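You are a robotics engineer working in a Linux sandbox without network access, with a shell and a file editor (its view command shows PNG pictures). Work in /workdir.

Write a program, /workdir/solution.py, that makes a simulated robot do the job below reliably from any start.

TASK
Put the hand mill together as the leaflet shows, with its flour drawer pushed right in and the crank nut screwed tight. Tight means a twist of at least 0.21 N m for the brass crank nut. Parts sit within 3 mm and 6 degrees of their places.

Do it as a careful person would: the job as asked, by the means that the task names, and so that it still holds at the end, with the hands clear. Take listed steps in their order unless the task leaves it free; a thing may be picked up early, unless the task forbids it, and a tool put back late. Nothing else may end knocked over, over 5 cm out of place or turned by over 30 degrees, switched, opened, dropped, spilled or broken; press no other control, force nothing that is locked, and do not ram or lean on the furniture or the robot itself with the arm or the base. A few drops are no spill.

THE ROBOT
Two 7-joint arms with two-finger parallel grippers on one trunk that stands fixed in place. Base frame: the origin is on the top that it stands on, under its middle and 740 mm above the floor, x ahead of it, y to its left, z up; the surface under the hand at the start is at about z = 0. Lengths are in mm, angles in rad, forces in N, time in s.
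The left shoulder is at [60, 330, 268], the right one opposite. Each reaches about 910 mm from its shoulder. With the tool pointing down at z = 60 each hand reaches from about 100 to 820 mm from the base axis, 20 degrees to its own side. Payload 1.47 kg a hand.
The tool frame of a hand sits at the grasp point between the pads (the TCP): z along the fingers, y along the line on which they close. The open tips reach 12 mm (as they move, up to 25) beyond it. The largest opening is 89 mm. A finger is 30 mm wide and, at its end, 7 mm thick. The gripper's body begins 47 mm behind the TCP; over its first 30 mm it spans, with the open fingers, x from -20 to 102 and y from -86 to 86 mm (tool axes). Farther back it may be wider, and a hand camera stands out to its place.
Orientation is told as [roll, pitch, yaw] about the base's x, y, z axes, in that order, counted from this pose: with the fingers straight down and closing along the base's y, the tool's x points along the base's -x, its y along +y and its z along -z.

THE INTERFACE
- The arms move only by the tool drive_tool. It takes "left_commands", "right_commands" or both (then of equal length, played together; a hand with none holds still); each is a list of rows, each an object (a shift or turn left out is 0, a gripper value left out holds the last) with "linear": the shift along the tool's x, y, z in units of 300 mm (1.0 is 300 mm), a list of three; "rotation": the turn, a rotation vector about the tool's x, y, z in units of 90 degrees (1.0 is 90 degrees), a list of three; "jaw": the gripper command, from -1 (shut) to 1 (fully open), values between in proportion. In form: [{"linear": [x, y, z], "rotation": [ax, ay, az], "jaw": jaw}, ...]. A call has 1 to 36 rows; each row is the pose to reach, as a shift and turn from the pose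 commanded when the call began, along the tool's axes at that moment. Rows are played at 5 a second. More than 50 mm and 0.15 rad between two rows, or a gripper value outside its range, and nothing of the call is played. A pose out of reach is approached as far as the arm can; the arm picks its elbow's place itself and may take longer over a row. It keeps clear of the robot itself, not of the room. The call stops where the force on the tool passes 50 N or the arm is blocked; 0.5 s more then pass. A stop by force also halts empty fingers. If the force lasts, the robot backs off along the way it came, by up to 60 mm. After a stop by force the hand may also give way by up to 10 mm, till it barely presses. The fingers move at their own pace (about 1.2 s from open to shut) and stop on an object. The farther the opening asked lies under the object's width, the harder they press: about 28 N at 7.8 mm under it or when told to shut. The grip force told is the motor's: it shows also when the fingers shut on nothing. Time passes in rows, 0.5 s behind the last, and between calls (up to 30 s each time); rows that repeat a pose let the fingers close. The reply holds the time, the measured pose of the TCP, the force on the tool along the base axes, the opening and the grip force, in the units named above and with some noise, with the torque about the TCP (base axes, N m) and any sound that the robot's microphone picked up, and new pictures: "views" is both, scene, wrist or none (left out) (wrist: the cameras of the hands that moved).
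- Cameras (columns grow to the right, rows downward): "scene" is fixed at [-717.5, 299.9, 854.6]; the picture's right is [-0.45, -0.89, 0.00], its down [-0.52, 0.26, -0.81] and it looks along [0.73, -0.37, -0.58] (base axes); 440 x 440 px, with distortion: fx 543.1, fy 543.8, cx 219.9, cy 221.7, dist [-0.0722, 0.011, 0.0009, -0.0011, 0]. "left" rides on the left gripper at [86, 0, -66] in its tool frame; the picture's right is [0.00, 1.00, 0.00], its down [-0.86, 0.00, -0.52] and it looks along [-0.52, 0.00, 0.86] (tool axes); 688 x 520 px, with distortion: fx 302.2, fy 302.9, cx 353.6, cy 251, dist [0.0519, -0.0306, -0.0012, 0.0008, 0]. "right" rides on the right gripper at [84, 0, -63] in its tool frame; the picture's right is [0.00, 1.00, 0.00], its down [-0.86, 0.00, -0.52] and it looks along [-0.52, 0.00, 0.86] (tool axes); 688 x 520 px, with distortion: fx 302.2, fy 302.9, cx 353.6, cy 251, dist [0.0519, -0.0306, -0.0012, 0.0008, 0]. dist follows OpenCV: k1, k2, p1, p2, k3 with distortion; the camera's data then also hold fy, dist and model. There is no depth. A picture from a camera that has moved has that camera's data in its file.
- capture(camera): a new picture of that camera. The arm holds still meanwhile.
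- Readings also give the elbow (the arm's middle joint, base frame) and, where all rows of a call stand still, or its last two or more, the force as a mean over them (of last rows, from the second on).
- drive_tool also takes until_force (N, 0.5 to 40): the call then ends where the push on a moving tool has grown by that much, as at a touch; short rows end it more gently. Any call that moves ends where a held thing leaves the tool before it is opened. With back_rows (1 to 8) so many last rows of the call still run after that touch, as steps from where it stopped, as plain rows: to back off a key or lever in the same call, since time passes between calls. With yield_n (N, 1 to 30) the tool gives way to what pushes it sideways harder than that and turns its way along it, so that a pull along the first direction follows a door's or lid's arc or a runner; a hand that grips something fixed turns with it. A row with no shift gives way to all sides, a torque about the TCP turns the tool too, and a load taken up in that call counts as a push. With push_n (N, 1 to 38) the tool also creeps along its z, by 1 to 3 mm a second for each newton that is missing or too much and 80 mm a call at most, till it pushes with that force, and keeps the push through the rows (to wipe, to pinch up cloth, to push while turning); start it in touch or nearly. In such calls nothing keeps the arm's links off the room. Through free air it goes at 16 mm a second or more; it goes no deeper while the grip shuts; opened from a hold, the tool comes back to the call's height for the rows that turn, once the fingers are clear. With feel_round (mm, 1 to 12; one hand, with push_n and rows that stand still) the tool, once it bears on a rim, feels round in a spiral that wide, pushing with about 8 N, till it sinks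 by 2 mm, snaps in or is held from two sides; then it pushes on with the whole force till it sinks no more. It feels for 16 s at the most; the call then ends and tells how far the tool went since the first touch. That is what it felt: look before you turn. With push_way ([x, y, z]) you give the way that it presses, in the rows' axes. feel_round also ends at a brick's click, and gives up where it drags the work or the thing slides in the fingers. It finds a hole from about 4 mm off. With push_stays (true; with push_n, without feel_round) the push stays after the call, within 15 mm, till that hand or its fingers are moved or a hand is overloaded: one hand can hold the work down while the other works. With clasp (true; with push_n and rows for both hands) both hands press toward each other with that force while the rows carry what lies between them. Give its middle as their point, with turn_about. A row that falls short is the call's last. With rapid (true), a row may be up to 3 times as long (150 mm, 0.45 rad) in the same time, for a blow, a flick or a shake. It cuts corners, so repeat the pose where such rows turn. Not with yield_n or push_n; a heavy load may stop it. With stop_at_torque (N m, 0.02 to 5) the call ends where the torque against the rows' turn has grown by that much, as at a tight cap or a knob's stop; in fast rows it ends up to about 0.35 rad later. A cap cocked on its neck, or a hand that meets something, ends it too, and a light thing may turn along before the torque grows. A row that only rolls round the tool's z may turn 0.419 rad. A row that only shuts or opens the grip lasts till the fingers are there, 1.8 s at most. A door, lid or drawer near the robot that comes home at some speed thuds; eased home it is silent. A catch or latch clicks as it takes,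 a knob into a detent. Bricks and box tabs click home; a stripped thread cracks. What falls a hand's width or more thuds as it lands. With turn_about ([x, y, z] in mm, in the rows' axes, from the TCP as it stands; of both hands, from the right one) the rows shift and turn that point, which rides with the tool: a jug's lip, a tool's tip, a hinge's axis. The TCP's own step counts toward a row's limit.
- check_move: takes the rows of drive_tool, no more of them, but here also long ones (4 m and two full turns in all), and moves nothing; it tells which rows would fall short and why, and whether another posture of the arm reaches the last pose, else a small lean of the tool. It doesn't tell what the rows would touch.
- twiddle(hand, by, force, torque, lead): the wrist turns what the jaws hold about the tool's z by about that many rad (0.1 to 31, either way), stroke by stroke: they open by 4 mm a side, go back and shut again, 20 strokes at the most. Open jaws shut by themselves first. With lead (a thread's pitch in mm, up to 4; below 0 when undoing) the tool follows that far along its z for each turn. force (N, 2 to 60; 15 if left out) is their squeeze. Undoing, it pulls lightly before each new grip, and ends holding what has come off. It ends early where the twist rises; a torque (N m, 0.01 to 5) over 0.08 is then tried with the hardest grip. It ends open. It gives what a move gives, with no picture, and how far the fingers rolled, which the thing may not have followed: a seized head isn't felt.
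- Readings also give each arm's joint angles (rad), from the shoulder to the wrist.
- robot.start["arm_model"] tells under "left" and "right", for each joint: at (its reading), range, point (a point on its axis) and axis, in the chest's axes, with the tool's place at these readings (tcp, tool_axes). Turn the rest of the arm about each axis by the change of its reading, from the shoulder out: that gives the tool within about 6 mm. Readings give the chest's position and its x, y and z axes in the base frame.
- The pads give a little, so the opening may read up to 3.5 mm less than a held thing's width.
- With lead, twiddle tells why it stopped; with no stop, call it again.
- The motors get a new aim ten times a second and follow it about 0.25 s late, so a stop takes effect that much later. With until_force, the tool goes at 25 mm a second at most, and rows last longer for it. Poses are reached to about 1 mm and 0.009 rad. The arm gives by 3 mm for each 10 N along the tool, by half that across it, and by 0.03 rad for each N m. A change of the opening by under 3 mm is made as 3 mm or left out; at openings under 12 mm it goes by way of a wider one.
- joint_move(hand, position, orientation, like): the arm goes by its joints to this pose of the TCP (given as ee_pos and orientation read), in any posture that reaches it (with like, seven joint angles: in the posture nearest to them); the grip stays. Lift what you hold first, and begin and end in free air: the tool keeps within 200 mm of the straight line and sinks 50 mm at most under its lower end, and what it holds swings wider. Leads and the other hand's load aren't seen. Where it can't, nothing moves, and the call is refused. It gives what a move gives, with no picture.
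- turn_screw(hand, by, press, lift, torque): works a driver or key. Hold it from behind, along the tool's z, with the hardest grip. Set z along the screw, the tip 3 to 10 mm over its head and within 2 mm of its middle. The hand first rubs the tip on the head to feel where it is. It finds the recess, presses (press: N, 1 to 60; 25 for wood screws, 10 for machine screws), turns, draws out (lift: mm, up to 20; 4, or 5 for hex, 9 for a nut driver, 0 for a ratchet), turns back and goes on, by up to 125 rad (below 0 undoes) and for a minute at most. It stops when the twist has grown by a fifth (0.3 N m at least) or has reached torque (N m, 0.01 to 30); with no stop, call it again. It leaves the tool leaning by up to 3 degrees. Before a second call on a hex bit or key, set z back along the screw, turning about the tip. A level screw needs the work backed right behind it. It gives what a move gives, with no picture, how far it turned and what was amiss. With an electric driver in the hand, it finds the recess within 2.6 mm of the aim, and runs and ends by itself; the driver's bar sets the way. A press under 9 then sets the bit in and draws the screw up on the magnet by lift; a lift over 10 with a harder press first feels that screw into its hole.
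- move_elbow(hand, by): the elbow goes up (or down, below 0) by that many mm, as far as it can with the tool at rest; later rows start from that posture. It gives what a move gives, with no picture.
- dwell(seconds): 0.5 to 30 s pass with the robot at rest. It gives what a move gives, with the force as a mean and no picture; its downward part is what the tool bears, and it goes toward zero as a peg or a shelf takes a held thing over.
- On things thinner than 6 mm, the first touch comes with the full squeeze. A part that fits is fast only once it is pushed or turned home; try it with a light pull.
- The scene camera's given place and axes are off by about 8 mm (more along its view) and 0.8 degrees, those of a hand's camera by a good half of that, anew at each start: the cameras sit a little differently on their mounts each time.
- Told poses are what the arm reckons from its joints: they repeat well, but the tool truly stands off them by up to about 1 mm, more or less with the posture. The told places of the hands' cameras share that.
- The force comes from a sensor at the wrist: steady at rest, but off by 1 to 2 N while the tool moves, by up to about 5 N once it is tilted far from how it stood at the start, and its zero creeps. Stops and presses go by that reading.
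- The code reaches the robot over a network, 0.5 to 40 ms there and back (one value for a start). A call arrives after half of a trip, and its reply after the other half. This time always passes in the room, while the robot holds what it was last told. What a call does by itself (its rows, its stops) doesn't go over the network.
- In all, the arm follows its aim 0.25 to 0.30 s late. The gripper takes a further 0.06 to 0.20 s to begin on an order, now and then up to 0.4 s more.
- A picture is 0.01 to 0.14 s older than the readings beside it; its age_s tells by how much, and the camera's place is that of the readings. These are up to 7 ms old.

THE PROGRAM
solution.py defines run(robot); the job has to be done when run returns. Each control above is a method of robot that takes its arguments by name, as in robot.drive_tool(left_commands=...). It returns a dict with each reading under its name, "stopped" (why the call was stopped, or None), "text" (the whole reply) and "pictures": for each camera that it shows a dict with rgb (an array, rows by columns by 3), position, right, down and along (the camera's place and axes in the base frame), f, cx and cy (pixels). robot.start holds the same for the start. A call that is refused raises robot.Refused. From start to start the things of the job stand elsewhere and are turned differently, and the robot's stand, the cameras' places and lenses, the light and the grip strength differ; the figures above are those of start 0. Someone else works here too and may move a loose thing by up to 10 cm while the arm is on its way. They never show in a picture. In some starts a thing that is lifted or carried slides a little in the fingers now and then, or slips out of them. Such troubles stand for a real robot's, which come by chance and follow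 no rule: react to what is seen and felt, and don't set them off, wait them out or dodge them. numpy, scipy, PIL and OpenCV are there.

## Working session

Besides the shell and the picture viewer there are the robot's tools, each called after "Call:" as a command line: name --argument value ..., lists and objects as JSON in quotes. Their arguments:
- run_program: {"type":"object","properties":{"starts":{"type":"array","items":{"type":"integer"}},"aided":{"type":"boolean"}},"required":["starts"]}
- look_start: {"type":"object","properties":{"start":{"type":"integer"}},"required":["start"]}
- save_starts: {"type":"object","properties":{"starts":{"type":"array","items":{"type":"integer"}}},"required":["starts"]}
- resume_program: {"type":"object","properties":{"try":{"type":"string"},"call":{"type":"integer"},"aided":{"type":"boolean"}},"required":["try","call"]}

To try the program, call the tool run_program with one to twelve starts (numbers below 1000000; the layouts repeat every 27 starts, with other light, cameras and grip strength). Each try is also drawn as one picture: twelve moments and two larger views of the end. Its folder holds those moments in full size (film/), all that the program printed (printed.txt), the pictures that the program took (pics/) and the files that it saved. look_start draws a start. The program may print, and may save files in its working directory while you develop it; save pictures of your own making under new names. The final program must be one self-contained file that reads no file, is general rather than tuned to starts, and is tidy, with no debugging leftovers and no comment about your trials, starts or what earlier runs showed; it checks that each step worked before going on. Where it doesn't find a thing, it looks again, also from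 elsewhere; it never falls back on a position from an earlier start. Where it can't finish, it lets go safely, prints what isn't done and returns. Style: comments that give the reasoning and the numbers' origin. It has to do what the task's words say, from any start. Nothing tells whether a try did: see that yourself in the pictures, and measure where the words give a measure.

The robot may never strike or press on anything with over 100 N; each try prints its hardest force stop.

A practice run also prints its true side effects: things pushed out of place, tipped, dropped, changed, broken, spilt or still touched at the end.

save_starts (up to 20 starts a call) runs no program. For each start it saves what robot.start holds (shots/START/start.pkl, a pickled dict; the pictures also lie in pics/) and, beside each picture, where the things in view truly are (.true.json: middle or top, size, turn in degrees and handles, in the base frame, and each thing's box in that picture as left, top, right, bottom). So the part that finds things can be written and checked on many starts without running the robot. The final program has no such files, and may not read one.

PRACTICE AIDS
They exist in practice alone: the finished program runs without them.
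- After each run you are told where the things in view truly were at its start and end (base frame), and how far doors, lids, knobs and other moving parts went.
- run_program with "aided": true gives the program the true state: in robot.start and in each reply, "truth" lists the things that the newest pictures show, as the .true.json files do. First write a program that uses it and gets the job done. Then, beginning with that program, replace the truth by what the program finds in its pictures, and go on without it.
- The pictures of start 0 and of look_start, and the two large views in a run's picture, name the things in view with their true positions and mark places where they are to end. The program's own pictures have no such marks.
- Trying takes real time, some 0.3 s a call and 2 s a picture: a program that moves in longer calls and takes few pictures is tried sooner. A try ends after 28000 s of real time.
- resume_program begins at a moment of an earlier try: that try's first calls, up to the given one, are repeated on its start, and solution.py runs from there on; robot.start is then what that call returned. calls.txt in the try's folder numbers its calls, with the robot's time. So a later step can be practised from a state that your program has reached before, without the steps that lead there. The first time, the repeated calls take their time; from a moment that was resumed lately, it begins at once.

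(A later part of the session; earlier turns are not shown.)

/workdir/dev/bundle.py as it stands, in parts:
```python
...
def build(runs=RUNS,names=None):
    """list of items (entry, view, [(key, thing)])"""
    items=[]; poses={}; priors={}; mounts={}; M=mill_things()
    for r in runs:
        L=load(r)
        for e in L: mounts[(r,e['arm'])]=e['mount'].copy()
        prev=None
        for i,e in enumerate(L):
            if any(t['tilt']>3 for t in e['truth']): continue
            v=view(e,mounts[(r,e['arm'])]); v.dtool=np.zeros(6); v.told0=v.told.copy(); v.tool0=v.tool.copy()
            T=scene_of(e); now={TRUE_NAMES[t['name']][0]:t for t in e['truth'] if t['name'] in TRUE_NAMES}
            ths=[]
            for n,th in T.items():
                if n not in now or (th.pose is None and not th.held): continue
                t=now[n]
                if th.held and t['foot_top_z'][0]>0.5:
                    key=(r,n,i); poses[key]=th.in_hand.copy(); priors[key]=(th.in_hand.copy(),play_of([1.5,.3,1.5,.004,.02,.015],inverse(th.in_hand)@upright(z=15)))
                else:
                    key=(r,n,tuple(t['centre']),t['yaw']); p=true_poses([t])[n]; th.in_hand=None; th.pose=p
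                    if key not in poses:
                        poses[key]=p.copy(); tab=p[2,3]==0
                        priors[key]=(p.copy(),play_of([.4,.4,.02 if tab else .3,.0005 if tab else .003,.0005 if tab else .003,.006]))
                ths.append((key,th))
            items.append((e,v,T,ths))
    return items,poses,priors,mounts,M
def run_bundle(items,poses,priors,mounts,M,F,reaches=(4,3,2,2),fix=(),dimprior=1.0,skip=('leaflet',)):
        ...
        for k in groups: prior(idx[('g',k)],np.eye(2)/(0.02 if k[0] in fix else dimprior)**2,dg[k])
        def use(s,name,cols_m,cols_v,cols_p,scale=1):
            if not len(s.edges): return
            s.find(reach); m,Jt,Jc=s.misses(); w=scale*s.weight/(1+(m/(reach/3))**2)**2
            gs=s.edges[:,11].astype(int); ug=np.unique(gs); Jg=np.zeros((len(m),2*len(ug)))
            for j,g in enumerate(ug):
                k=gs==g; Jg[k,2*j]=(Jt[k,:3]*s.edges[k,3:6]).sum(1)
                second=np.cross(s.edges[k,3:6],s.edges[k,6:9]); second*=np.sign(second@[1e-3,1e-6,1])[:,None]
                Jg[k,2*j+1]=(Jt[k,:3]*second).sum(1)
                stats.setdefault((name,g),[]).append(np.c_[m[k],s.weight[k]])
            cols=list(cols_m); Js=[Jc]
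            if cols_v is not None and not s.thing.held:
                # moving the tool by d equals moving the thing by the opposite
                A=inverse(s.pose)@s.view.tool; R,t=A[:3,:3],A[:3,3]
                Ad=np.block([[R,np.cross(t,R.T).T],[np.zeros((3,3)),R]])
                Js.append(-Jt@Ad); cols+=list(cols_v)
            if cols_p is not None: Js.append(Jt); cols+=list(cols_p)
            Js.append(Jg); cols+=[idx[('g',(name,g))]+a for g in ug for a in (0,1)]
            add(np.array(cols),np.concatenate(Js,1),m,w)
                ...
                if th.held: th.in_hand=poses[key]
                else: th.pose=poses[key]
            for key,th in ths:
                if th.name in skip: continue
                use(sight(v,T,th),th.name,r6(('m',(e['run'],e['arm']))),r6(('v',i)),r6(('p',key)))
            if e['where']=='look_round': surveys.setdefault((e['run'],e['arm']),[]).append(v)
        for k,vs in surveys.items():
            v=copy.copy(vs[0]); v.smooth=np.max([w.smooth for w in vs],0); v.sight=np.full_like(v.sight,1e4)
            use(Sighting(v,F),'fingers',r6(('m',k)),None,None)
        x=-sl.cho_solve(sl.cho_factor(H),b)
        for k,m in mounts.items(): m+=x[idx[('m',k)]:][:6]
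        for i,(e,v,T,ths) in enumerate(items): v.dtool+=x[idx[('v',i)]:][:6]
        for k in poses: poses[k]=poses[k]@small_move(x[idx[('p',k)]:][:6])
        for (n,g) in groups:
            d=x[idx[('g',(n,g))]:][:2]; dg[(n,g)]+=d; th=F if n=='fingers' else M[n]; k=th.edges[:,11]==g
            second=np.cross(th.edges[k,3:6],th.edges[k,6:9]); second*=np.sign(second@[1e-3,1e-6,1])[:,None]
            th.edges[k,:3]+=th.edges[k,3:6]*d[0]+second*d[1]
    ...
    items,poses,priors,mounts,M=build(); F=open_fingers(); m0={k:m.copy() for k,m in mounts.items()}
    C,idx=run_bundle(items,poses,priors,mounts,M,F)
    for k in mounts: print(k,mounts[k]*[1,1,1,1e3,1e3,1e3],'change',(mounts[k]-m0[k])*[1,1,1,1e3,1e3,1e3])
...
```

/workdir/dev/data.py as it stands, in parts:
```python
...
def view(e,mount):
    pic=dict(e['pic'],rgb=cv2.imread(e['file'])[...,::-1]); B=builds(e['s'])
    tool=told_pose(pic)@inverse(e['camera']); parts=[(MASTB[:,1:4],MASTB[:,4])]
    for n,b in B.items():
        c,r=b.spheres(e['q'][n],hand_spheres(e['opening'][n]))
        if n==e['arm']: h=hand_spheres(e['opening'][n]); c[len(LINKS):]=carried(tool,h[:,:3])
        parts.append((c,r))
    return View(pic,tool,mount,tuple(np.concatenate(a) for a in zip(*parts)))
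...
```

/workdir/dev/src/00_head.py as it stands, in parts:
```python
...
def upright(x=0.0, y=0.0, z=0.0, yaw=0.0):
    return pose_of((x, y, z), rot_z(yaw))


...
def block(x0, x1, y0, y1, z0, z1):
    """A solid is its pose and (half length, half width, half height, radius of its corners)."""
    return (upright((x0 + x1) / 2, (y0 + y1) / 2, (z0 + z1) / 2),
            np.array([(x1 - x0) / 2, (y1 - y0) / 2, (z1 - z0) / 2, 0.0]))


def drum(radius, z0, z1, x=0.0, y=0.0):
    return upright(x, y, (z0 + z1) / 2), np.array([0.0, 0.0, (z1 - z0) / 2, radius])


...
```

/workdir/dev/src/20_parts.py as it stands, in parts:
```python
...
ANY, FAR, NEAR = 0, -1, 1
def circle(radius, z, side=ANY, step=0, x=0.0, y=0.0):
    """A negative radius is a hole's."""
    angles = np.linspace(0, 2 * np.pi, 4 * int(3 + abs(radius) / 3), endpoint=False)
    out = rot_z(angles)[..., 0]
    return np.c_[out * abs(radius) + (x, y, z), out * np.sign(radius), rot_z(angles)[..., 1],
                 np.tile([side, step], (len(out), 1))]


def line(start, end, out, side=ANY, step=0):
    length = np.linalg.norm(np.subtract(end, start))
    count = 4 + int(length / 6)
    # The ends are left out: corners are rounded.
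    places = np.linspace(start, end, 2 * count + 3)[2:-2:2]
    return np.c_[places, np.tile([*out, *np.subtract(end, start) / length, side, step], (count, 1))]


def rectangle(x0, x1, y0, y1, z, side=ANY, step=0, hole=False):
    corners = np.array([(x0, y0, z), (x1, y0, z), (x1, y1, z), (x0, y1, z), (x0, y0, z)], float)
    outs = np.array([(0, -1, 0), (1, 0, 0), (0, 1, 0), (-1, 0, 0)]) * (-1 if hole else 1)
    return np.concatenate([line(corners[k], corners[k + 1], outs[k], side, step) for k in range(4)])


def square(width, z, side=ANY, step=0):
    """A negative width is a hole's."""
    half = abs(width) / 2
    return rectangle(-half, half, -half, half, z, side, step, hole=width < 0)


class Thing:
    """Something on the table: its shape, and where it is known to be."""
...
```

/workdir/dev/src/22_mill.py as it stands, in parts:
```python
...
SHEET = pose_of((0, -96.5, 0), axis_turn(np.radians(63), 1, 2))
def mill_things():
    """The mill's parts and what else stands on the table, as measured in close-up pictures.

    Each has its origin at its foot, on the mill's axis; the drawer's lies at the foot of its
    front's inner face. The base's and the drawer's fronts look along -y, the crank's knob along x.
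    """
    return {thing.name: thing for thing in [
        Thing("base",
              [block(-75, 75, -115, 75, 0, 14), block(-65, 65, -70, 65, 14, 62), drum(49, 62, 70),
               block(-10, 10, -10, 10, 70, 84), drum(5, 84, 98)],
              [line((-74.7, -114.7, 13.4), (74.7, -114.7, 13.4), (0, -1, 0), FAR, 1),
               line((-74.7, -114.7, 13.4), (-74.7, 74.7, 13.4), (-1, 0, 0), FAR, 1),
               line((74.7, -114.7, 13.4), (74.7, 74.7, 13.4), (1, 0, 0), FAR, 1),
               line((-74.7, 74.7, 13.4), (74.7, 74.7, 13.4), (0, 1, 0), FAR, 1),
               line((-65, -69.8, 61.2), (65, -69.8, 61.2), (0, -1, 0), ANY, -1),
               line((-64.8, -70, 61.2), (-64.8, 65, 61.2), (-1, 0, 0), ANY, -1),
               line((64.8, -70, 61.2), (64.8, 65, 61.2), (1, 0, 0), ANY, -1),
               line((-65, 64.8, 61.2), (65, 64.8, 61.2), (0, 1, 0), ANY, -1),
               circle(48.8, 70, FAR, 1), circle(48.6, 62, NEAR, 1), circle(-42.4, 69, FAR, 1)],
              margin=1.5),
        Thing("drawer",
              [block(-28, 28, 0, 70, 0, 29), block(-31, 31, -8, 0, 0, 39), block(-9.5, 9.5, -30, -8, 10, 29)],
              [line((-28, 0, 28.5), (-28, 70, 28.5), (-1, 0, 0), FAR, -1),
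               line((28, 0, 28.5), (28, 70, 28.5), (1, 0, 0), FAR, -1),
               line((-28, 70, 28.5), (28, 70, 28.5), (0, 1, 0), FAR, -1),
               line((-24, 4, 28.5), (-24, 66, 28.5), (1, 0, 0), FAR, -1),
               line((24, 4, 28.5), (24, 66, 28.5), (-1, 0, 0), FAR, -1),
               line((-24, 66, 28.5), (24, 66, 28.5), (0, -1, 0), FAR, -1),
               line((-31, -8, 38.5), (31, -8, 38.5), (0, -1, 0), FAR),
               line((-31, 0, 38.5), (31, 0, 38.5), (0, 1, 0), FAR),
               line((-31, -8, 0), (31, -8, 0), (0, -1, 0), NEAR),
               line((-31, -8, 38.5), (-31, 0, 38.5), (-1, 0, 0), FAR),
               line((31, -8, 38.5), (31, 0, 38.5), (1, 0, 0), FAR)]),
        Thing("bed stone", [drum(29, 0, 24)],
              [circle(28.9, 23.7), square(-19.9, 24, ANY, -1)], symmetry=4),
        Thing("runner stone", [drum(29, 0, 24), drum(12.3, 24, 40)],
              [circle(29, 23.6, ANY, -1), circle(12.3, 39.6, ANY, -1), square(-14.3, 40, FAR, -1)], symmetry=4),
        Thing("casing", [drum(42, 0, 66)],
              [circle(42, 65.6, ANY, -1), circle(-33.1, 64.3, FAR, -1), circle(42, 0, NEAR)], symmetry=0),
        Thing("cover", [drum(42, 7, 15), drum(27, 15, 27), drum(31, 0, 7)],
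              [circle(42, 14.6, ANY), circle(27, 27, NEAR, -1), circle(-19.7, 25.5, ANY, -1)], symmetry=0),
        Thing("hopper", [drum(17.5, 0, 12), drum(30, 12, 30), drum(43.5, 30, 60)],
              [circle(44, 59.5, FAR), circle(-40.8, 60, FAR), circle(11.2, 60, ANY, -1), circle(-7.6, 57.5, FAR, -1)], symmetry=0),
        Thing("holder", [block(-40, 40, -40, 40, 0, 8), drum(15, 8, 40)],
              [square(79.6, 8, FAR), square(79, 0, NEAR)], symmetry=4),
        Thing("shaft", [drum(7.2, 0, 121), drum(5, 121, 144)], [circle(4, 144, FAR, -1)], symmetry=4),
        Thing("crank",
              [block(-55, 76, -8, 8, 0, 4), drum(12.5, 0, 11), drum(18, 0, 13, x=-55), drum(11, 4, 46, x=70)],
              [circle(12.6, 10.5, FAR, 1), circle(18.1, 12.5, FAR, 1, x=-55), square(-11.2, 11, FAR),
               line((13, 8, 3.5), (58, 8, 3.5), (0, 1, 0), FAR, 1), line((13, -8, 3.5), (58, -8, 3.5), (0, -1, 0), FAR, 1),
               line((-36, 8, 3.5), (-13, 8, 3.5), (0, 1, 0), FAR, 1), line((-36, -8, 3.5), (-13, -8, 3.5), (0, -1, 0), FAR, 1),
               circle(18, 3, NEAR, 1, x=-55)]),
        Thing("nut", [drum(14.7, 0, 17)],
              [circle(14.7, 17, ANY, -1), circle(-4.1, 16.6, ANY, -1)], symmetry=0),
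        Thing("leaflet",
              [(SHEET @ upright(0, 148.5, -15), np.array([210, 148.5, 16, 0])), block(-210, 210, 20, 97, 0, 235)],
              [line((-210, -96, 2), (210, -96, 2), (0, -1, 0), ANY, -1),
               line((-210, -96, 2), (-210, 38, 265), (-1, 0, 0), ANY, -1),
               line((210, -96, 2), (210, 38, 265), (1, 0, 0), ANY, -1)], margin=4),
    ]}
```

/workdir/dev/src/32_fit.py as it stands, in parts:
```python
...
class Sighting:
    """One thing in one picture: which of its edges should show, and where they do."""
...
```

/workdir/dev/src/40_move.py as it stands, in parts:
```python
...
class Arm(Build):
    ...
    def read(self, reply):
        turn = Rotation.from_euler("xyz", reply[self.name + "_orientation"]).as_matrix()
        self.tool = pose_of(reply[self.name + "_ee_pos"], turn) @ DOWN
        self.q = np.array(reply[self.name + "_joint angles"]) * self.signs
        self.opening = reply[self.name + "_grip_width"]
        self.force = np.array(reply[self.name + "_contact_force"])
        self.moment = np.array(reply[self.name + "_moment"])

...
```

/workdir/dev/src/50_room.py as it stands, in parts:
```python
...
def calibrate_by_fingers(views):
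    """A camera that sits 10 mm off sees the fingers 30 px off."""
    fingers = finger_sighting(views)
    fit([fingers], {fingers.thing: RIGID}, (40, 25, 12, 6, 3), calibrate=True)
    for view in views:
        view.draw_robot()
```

View /workdir/dev/v.png

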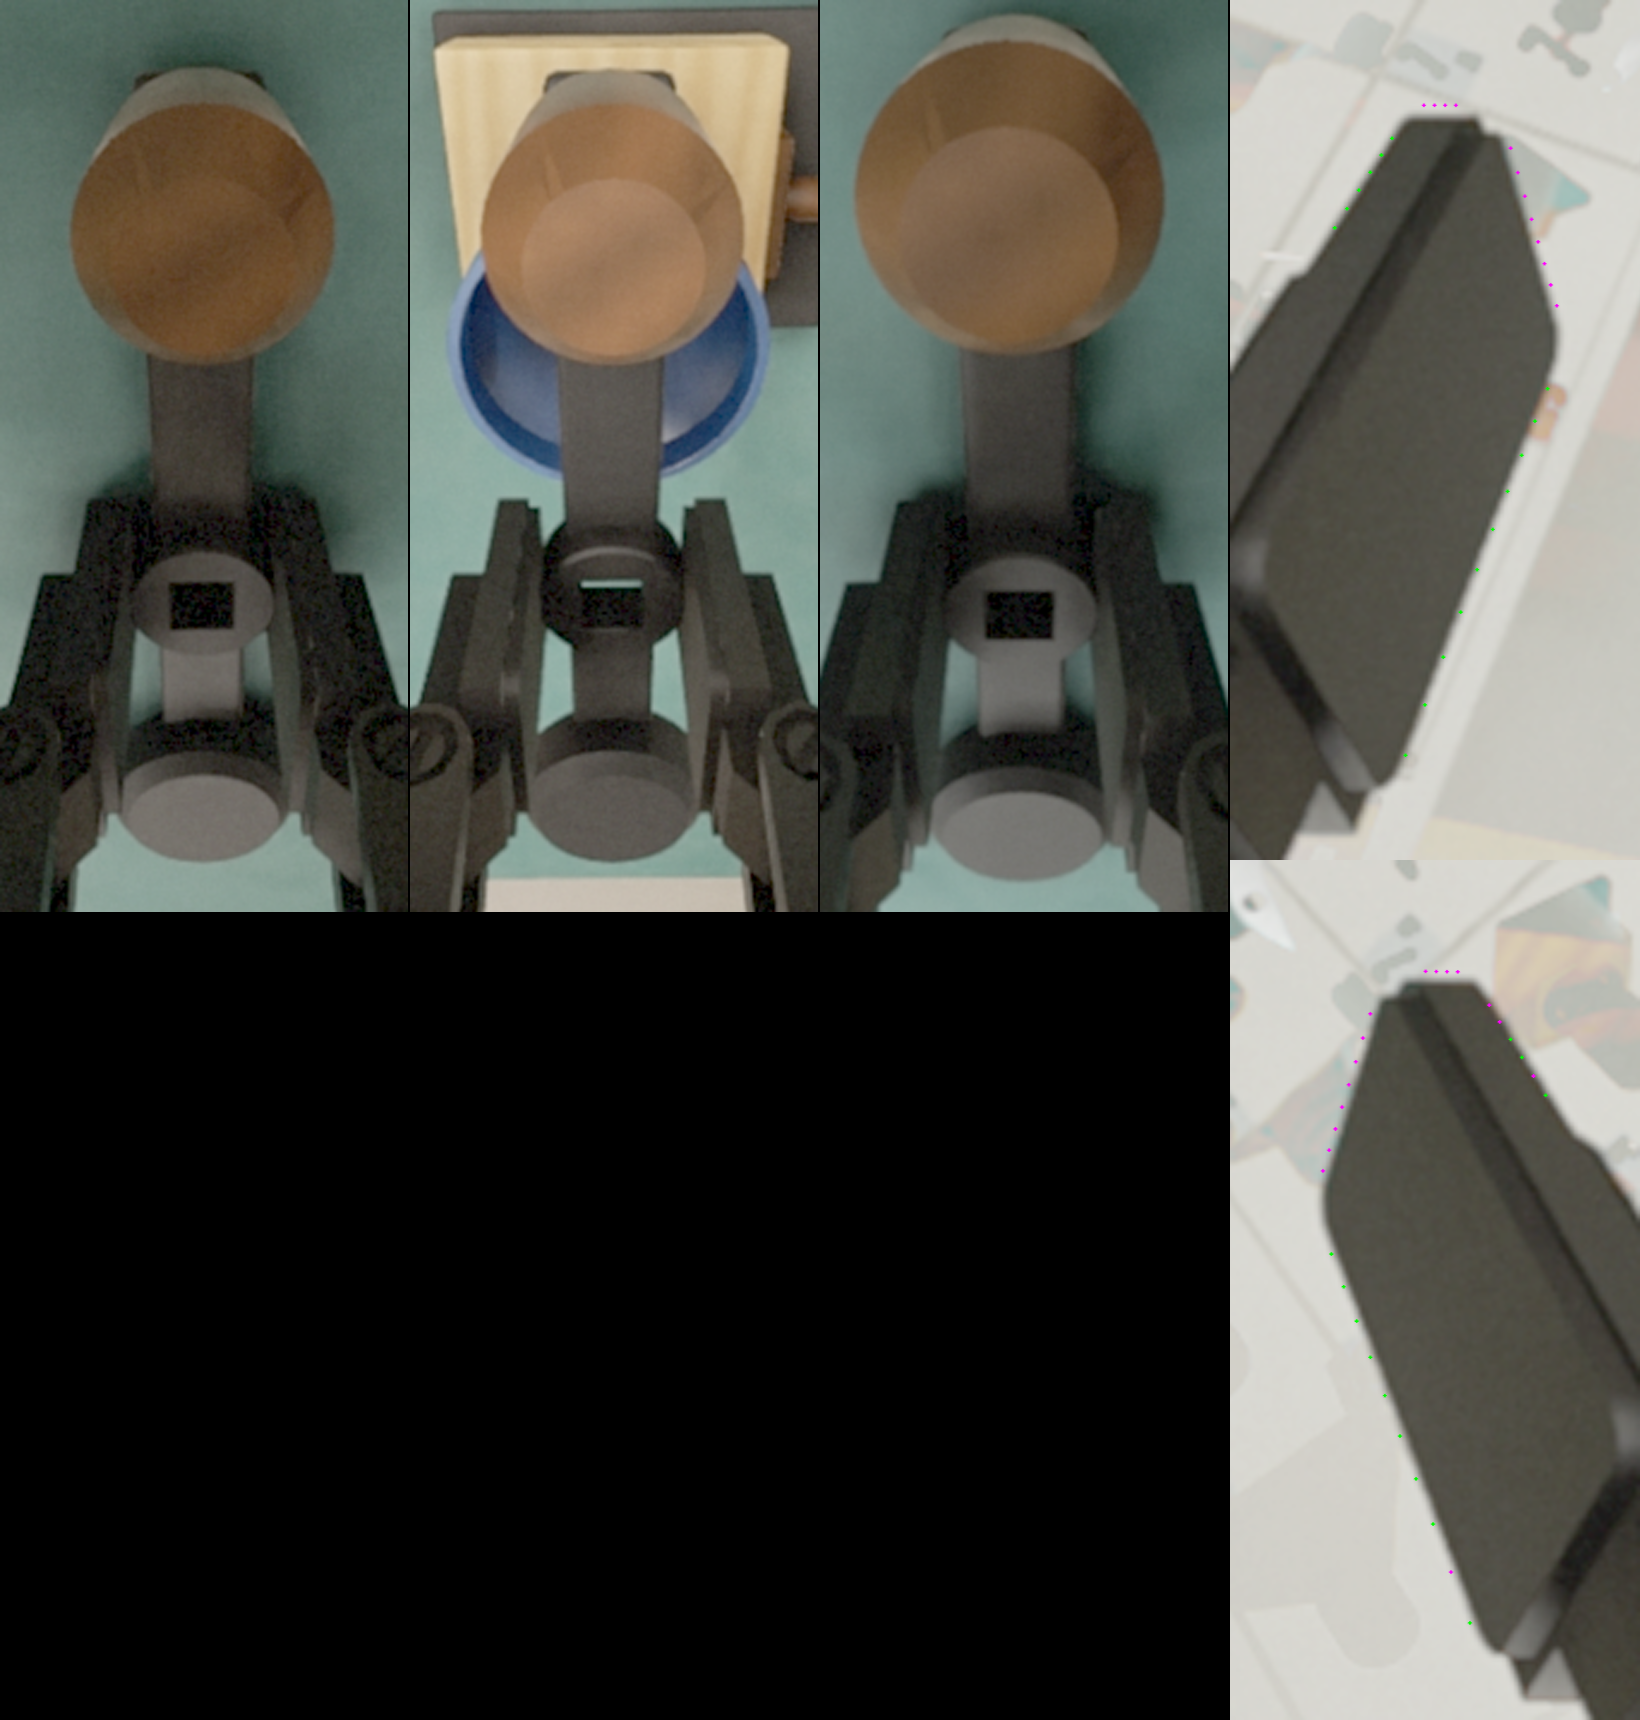

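```bash
cd /workdir/dev; python3 - <<'E'
import re
s=open('src/22_mill.py').read()
a=s.index('    return {thing.name')
s=s[:a]+'''    return {thing.name: thing for thing in [
        Thing("base",
              [block(-75, 75, -115, 75, 0, 14), block(-65, 65, -70, 65, 14, 62), drum(49, 62, 70),
               block(-10, 10, -10, 10, 70, 84), drum(5, 84, 98)],
              [rectangle(-74.6, 74.6, -114.6, 74.6, 13, FAR, 1),
               rectangle(-64.8, 64.8, -69.8, 64.8, 60.8, ANY, -1),
               circle(48.8, 69.3, FAR, 1), circle(48.7, 62, NEAR, 1), circle(-42.4, 67.5, FAR, 1)],
              margin=1.5),
        Thing("drawer",
              [block(-28, 28, 0, 70, 0, 30), block(-31, 31, -8, 0, 0, 39), block(-9.5, 9.5, -30, -8, 10, 29)],
              [rectangle(-28, 28, 0, 70, 29.7, FAR, -1, sides=(1, 2, 3)),
               rectangle(-28, 28, 0, 70, 0.3, NEAR, sides=(1, 2, 3)),
               rectangle(-24.1, 24.1, 4, 65.9, 29.7, FAR, -1, hole=True),
               rectangle(-30.7, 30.7, -7.8, -0.1, 38.4, FAR),
               line((-31, -7.5, 0), (31, -7.5, 0), (0, -1, 0), NEAR)]),
        Thing("bed stone", [drum(29, 0, 24)],
              [circle(28.9, 23.2), circle(28.9, 0.3, NEAR), square(-19.9, 23.5, ANY, -1)], symmetry=4),
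        Thing("runner stone", [drum(29, 0, 24), drum(12.3, 24, 40)],
              [circle(29, 22.8, ANY, -1), circle(29, 0, NEAR), circle(12.2, 39.3, ANY, -1),
               square(-13.9, 39.3, FAR, -1)], symmetry=4),
        Thing("casing", [drum(42, 0, 66)],
              [circle(42, 65.3, ANY, -1), circle(-32.9, 63.8, FAR, -1), circle(41.8, 0, NEAR)], symmetry=0),
        Thing("cover", [drum(42, 7, 15), drum(27, 15, 27), drum(31, 0, 7)],
              [circle(41.9, 14, FAR), circle(42, 8.5, NEAR), circle(26.8, 26, NEAR, -1),
               circle(-19.6, 25, ANY, -1)], symmetry=0),
        Thing("hopper", [drum(17.5, 0, 12), drum(30, 12, 30), drum(43.5, 30, 60)],
              [circle(43.7, 59.4, FAR), circle(43.8, 42.5, NEAR), circle(-40.7, 59.7, ANY, -1),
               circle(11.3, 59.4, ANY, -1), circle(-9, 59.2, FAR, -1), circle(-7.3, 58, NEAR, -1)], symmetry=0),
        Thing("holder", [block(-40, 40, -40, 40, 0, 8), drum(15, 8, 40)],
              [square(79.7, 7, FAR), square(80, 0, NEAR)], symmetry=4),
        Thing("shaft", [drum(7.2, 0, 121), drum(5, 121, 144)], [circle(3.1, 143.3, ANY, -1)], symmetry=4),
        Thing("crank",
              [block(-55, 76, -8, 8, 0, 5), drum(12.5, 0, 12), drum(17.5, 0, 15, x=-55), drum(11, 5, 42, x=70),
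               drum(8, 42, 46, x=70)],
              [circle(12.4, 11, FAR), circle(12.2, 0.5, NEAR, 1), square(-10.8, 11.5, ANY),
               circle(17.3, 13.5, FAR, 1, x=-55), circle(17.4, 1.6, NEAR, 1, x=-55),
               circle(11.3, 40, ANY, x=70),
               rectangle(13, 58, -8, 8, 4.5, ANY, 1, sides=(0, 2)),
               rectangle(-36, -13, -8, 8, 4.5, ANY, 1, sides=(0, 2))]),
        Thing("nut", [drum(14.7, 0, 17)],
              [circle(14.8, 16.6, ANY, -1), circle(14.5, 4.2, NEAR), circle(-4, 16.3, ANY, -1)], symmetry=0),
        Thing("leaflet",
              [(SHEET @ upright(0, 148.5, -15), np.array([210, 148.5, 16, 0])), block(-210, 210, 20, 97, 0, 235)],
              [line((-210, -96, 2), (210, -96, 2), (0, -1, 0), ANY, -1),
               line((-210, -96, 2), (-210, 38, 265), (-1, 0, 0), ANY, -1),
               line((210, -96, 2), (210, 38, 265), (1, 0, 0), ANY, -1)], margin=4),
    ]}
'''
open('src/22_mill.py','w').write(s)
s=open('src/20_parts.py').read()
s=s.replace('''def rectangle(x0, x1, y0, y1, z, side=ANY, step=0, hole=False):
''','''def rectangle(x0, x1, y0, y1, z, side=ANY, step=0, hole=False, sides=range(4)):
    """sides: 0 lies at y0, 1 at x1, 2 at y1, 3 at x0."""
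''').replace("outs[k], side, step) for k in range(4)])","outs[k], side, step) for k in sides])")
open('src/20_parts.py','w').write(s)
s=open('bundle.py').read()
s=s.replace("def use(s,name,cols_m,cols_v,cols_p,scale=1):","def use(s,name,cols_m,cols_v,cols_p,scale=1,reach=reach):")
s=s.replace("use(Sighting(v,F),'fingers',r6(('m',k)),None,None)","use(Sighting(v,F),'fingers',r6(('m',k)),None,None,FW,reach+3*(reach>2))")
s=s.replace("RUNS=[","FW=1.0\nRUNS=[")
s=s.replace("        prev=None\n","""        for a in ('left','right'):
            if not mounts[(r,a)].any():
                vs=[view(e,mounts[(r,a)]) for e in L if e['arm']==a and e['where']=='look_round']; calibrate_by_fingers(vs)
""")
s=s.replace("C,idx=run_bundle(items,poses,priors,mounts,M,F)","C,idx=run_bundle(items,poses,priors,mounts,M,F,(6,4,3,3,2,2))")
open('bundle.py','w').write(s)
E
time python3 bundle.py | cut -c1-170
```

```text
reach 6 n 83084 ok 0.471 med 1.056
reach 4 n 80048 ok 0.839 med 0.321
reach 3 n 82663 ok 0.883 med 0.26
reach 3 n 82568 ok 0.895 med 0.241
reach 2 n 82347 ok 0.908 med 0.232
reach 2 n 82743 ok 0.907 med 0.228
base    g0 at [ -69.46 -114.57   13.2 ] out [ 0 -1  0] s-1+1 d [-0.03  0.2 ] ± [0.02 0.08] n=4737 ok=0.95 med=0.17
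base    g1 at [-59.82 -69.75  60.99] out [ 0 -1  0] s+0-1 d [-0.05  0.19] ± [0.01 0.08] n=11033 ok=0.92 med=0.21
base    g2 at [48.83  0.   69.37] out [1 0 0] s-1+1 d [0.03 0.07] ± [0.01 0.08] n=3192 ok=0.98 med=0.17
base    g3 at [48.86  0.   62.2 ] out [1 0 0] s+1+1 d [0.16 0.2 ] ± [0.02 0.08] n=2135 ok=0.97 med=0.22
base    g4 at [42.36  0.   67.42] out [-1  0  0] s-1+1 d [ 0.04 -0.08] ± [0.03 0.13] n=1517 ok=0.89 med=0.25
drawer  g0 at [27.88  4.38 30.17] out [1 0 0] s-1-1 d [-0.12  0.47] ± [0.02 0.08] n=1420 ok=0.92 med=0.19
drawer  g1 at [27.41  4.38 -0.09] out [1 0 0] s+1+0 d [-0.59 -0.39] ± [0.17 0.3 ] n=231 ok=0.90 med=0.30
drawer  g2 at [-20.39   3.88  30.54] out [0 1 0] s-1-1 d [-0.12  0.84] ± [0.05 0.16] n=525 ok=0.98 med=0.14
drawer  g3 at [-26.61  -7.81  38.55] out [ 0 -1  0] s-1+0 d [0.01 0.15] ± [0.02 0.09] n=1889 ok=0.87 med=0.30
drawer  g4 at [-26.87  -7.48   0.16] out [ 0 -1  0] s+1+0 d [-0.02  0.16] ± [0.09 0.19] n=334 ok=0.73 med=0.26
bed sto g0 at [28.91  0.   23.29] out [1 0 0] s+0+0 d [0.01 0.09] ± [0.01 0.08] n=3331 ok=0.95 med=0.21
bed sto g1 at [28.85  0.    0.03] out [1 0 0] s+1+0 d [-0.05 -0.27] ± [0.05 0.1 ] n=861 ok=0.86 med=0.19
bed sto g2 at [-7.46 -9.93 23.76] out [0 1 0] s+0-1 d [0.02 0.26] ± [0.01 0.08] n=1925 ok=0.96 med=0.25
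runner  g0 at [28.99  0.   22.93] out [1 0 0] s+0-1 d [-0.01  0.13] ± [0.01 0.08] n=3550 ok=0.93 med=0.17
runner  g1 at [28.85  0.   -0.13] out [1 0 0] s+1+0 d [-0.15 -0.13] ± [0.03 0.1 ] n=1342 ok=0.95 med=0.22
runner  g2 at [12.13  0.   39.48] out [1 0 0] s+0-1 d [-0.07  0.18] ± [0.01 0.08] n=2409 ok=0.89 med=0.32
runner  g3 at [-4.96 -7.   39.51] out [0 1 0] s-1-1 d [-0.05  0.21] ± [0.02 0.08] n=955 ok=0.95 med=0.24
casing  g0 at [42.03  0.   65.5 ] out [1 0 0] s+0-1 d [0.03 0.2 ] ± [0.01 0.08] n=4935 ok=0.82 med=0.22
casing  g1 at [32.85  0.   63.92] out [-1  0  0] s-1-1 d [0.05 0.12] ± [0.03 0.1 ] n=933 ok=0.96 med=0.18
casing  g2 at [41.63  0.   -0.11] out [1 0 0] s+1+0 d [-0.17 -0.11] ± [0.04 0.09] n=1558 ok=0.95 med=0.25
cover   g0 at [41.89  0.   14.25] out [1 0 0] s-1+0 d [-0.01  0.25] ± [0.03 0.09] n=1651 ok=0.98 med=0.16
cover   g1 at [41.76  0.    6.86] out [1 0 0] s+1+0 d [-0.24 -1.64] ± [0.03 0.09] n=2015 ok=0.80 med=0.35
cover   g2 at [26.72  0.   26.13] out [1 0 0] s+1-1 d [-0.08  0.13] ± [0.03 0.09] n=1295 ok=0.97 med=0.23
cover   g3 at [19.6   0.   25.26] out [-1  0  0] s+0-1 d [0.   0.26] ± [0.01 0.08] n=1717 ok=0.90 med=0.26
hopper  g0 at [43.55  0.   59.73] out [1 0 0] s-1+0 d [-0.15  0.33] ± [0.02 0.08] n=3001 ok=0.73 med=0.46
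hopper  g1 at [43.67  0.   42.53] out [1 0 0] s+1+0 d [-0.13  0.03] ± [0.02 0.08] n=2795 ok=0.92 med=0.23
hopper  g2 at [40.54  0.   59.6 ] out [-1  0  0] s+0-1 d [ 0.16 -0.1 ] ± [0.01 0.08] n=5590 ok=0.98 med=0.20
hopper  g3 at [11.36  0.   59.49] out [1 0 0] s+0-1 d [0.06 0.09] ± [0.01 0.08] n=1793 ok=0.95 med=0.28
hopper  g4 at [ 9.19  0.   59.89] out [-1  0  0] s-1-1 d [-0.19  0.69] ± [0.03 0.09] n=887 ok=0.86 med=0.39
hopper  g5 at [ 7.29  0.   57.65] out [-1  0  0] s+1-1 d [ 0.01 -0.35] ± [0.07 0.17] n=176 ok=0.98 med=0.17
holder  g0 at [-35.42 -39.87   7.09] out [ 0 -1  0] s-1+0 d [0.02 0.09] ± [0.04 0.1 ] n=911 ok=0.98 med=0.15
holder  g1 at [-35.56 -40.05   0.43] out [ 0 -1  0] s+1+0 d [0.05 0.43] ± [0.06 0.11] n=711 ok=0.74 med=0.25
shaft   g0 at [  3.03   0.   143.35] out [1 0 0] s+0-1 d [-0.07  0.05] ± [0.02 0.12] n=580 ok=0.70 med=0.33
crank   g0 at [12.5   0.   11.12] out [1 0 0] s-1+0 d [0.1  0.12] ± [0.05 0.1 ] n=726 ok=0.82 med=0.33
crank   g1 at [12.22  0.    0.23] out [1 0 0] s+1+1 d [ 0.02 -0.27] ± [0.07 0.12] n=343 ok=0.90 med=0.20
crank   g2 at [-3.6  -5.3  11.78] out [0 1 0] s+0+0 d [0.1  0.28] ± [0.02 0.08] n=1180 ok=0.87 med=0.24
crank   g3 at [-37.16   0.    13.07] out [1 0 0] s-1+1 d [ 0.54 -0.43] ± [0.04 0.12] n=626 ok=0.81 med=0.26
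crank   g4 at [-38.56   0.     0.7 ] out [1 0 0] s+1+1 d [-0.96 -0.9 ] ± [0.1  0.13] n=475 ok=0.83 med=0.25
crank   g5 at [81.11  0.   39.58] out [1 0 0] s+0+0 d [-0.19 -0.42] ± [0.02 0.09] n=1068 ok=0.75 med=0.48
crank   g6 at [16.75 -8.3   1.08] out [ 0 -1  0] s+0+1 d [ 0.3  -3.42] ± [0.06 0.13] n=498 ok=0.92 med=0.19
crank   g7 at [-33.12  -8.37   3.76] out [ 0 -1  0] s+0+1 d [ 0.37 -0.74] ± [0.03 0.13] n=821 ok=0.58 med=0.77
nut     g0 at [14.77  0.   16.78] out [1 0 0] s+0-1 d [-0.03  0.18] ± [0.01 0.08] n=2144 ok=0.97 med=0.14
nut     g1 at [14.61  0.    4.68] out [1 0 0] s+1+0 d [0.11 0.48] ± [0.03 0.09] n=962 ok=0.90 med=0.23
nut     g2 at [ 4.01  0.   16.42] out [-1  0  0] s+0-1 d [-0.01  0.12] ± [0.01 0.08] n=1294 ok=0.95 med=0.25
fingers g0 at [-10.11  45.04  11.72] out [ 0 -1  0] s+0+1 d [-0.64 -0.28] ± [0.23 0.41] n=96 ok=0.81 med=0.43
fingers g1 at [-14.88  44.83   6.73] out [ 0 -1  0] s+0+1 d [-0.43  0.12] ± [0.19 0.43] n=120 ok=0.90 med=0.30
fingers g2 at [14.51 47.88 11.43] out [0 0 1] s+0+1 d [-0.57 -0.49] ± [0.35 0.32] n=48 ok=0.92 med=0.24
fingers g3 at [15.39 51.88  8.14] out [0 1 0] s+0+1 d [0.48 0.39] ± [0.26 0.36] n=72 ok=0.76 med=0.45
fingers g4 at [-10.11 -44.53  11.58] out [0 1 0] s+0+1 d [-0.13 -0.42] ± [0.21 0.37] n=96 ok=0.84 med=0.28
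fingers g5 at [-15.51 -44.61   6.73] out [0 1 0] s+0+1 d [-0.21 -0.51] ± [0.18 0.4 ] n=120 ok=0.92 med=0.18
fingers g6 at [ 14.56 -47.88  11.5 ] out [0 0 1] s+0+1 d [-0.5  -0.44] ± [0.35 0.32] n=48 ok=0.81 med=0.59
fingers g7 at [ 15.31 -51.37   8.14] out [ 0 -1  0] s+0+1 d [-0.03  0.31] ± [0.26 0.34] n=72 ok=0.83 med=0.35
('011:16', 'right') [ 1.84  2.23  0.2  -5.4  -2.45 12.44] change [ 0.35 -0.09 -0.57 -0.16 -2.61  3.68]
('011:16', 'left') [ 0.31 -0.12  1.43 -7.37 -0.36 -3.97] change [-0.52  0.48 -0.87  0.65  1.69 -3.57]
('012:2', 'right') [-1.02  3.97 -5.56 -2.35 -7.85 -6.51] change [-0.46  0.06 -1.06 -0.28  1.11 -1.36]
('012:2', 'left') [ -1.09  -2.47 -10.39   2.19   6.8    0.42] change [-0.32  0.37 -1.26  1.67  4.56 -0.39]
('012:5', 'right') [ -4.91  -0.87  -0.17   1.59   3.48 -15.99] change [-1.39  0.03 -0.7  -0.14  5.29 -7.82]
('012:5', 'left') [ 0.98 -4.61  2.66 -3.13  2.4  12.8 ] change [ 0.76 -0.2  -1.1  -2.5  -2.4   3.76]
('012:9', 'right') [-1.16  0.52 -8.02  2.49  9.72  6.72] change [-0.72  0.1  -0.28 -1.15  2.42  0.41]
('012:9', 'left') [-4.36  3.25  1.59 -3.34  3.86 -1.98] change [-0.21 -0.04 -0.52 -0.84  0.82 -3.25]
('014:10', 'right') [-1.04  4.47 -0.68  2.59  8.25 -3.73] change [-0.36  0.68 -0.95  1.16  1.63 -1.86]
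('014:10', 'left') [ 1.13  4.51  6.69  0.78  4.03 -6.12] change [-0.39  0.28 -0.99  0.22  1.3  -2.94]
('014:16', 'right') [ 1.83  2.13  0.15 -5.85 -1.98 12.75] change [ 0.01 -0.06 -0.84 -0.95 -0.39  1.18]
('014:16', 'left') [ 0.29 -0.06  1.6  -7.46 -0.54 -3.96] change [-0.2   0.37 -0.73  0.03  0.67 -2.63]
dtool [ 0.01  0.08 -0.   -0.01 -0.   -0.  ] [0.36 0.39 0.23 0.86 0.82 0.46]
real	0m34.804s
user	0m34.056s
sys	0m2.884s
```

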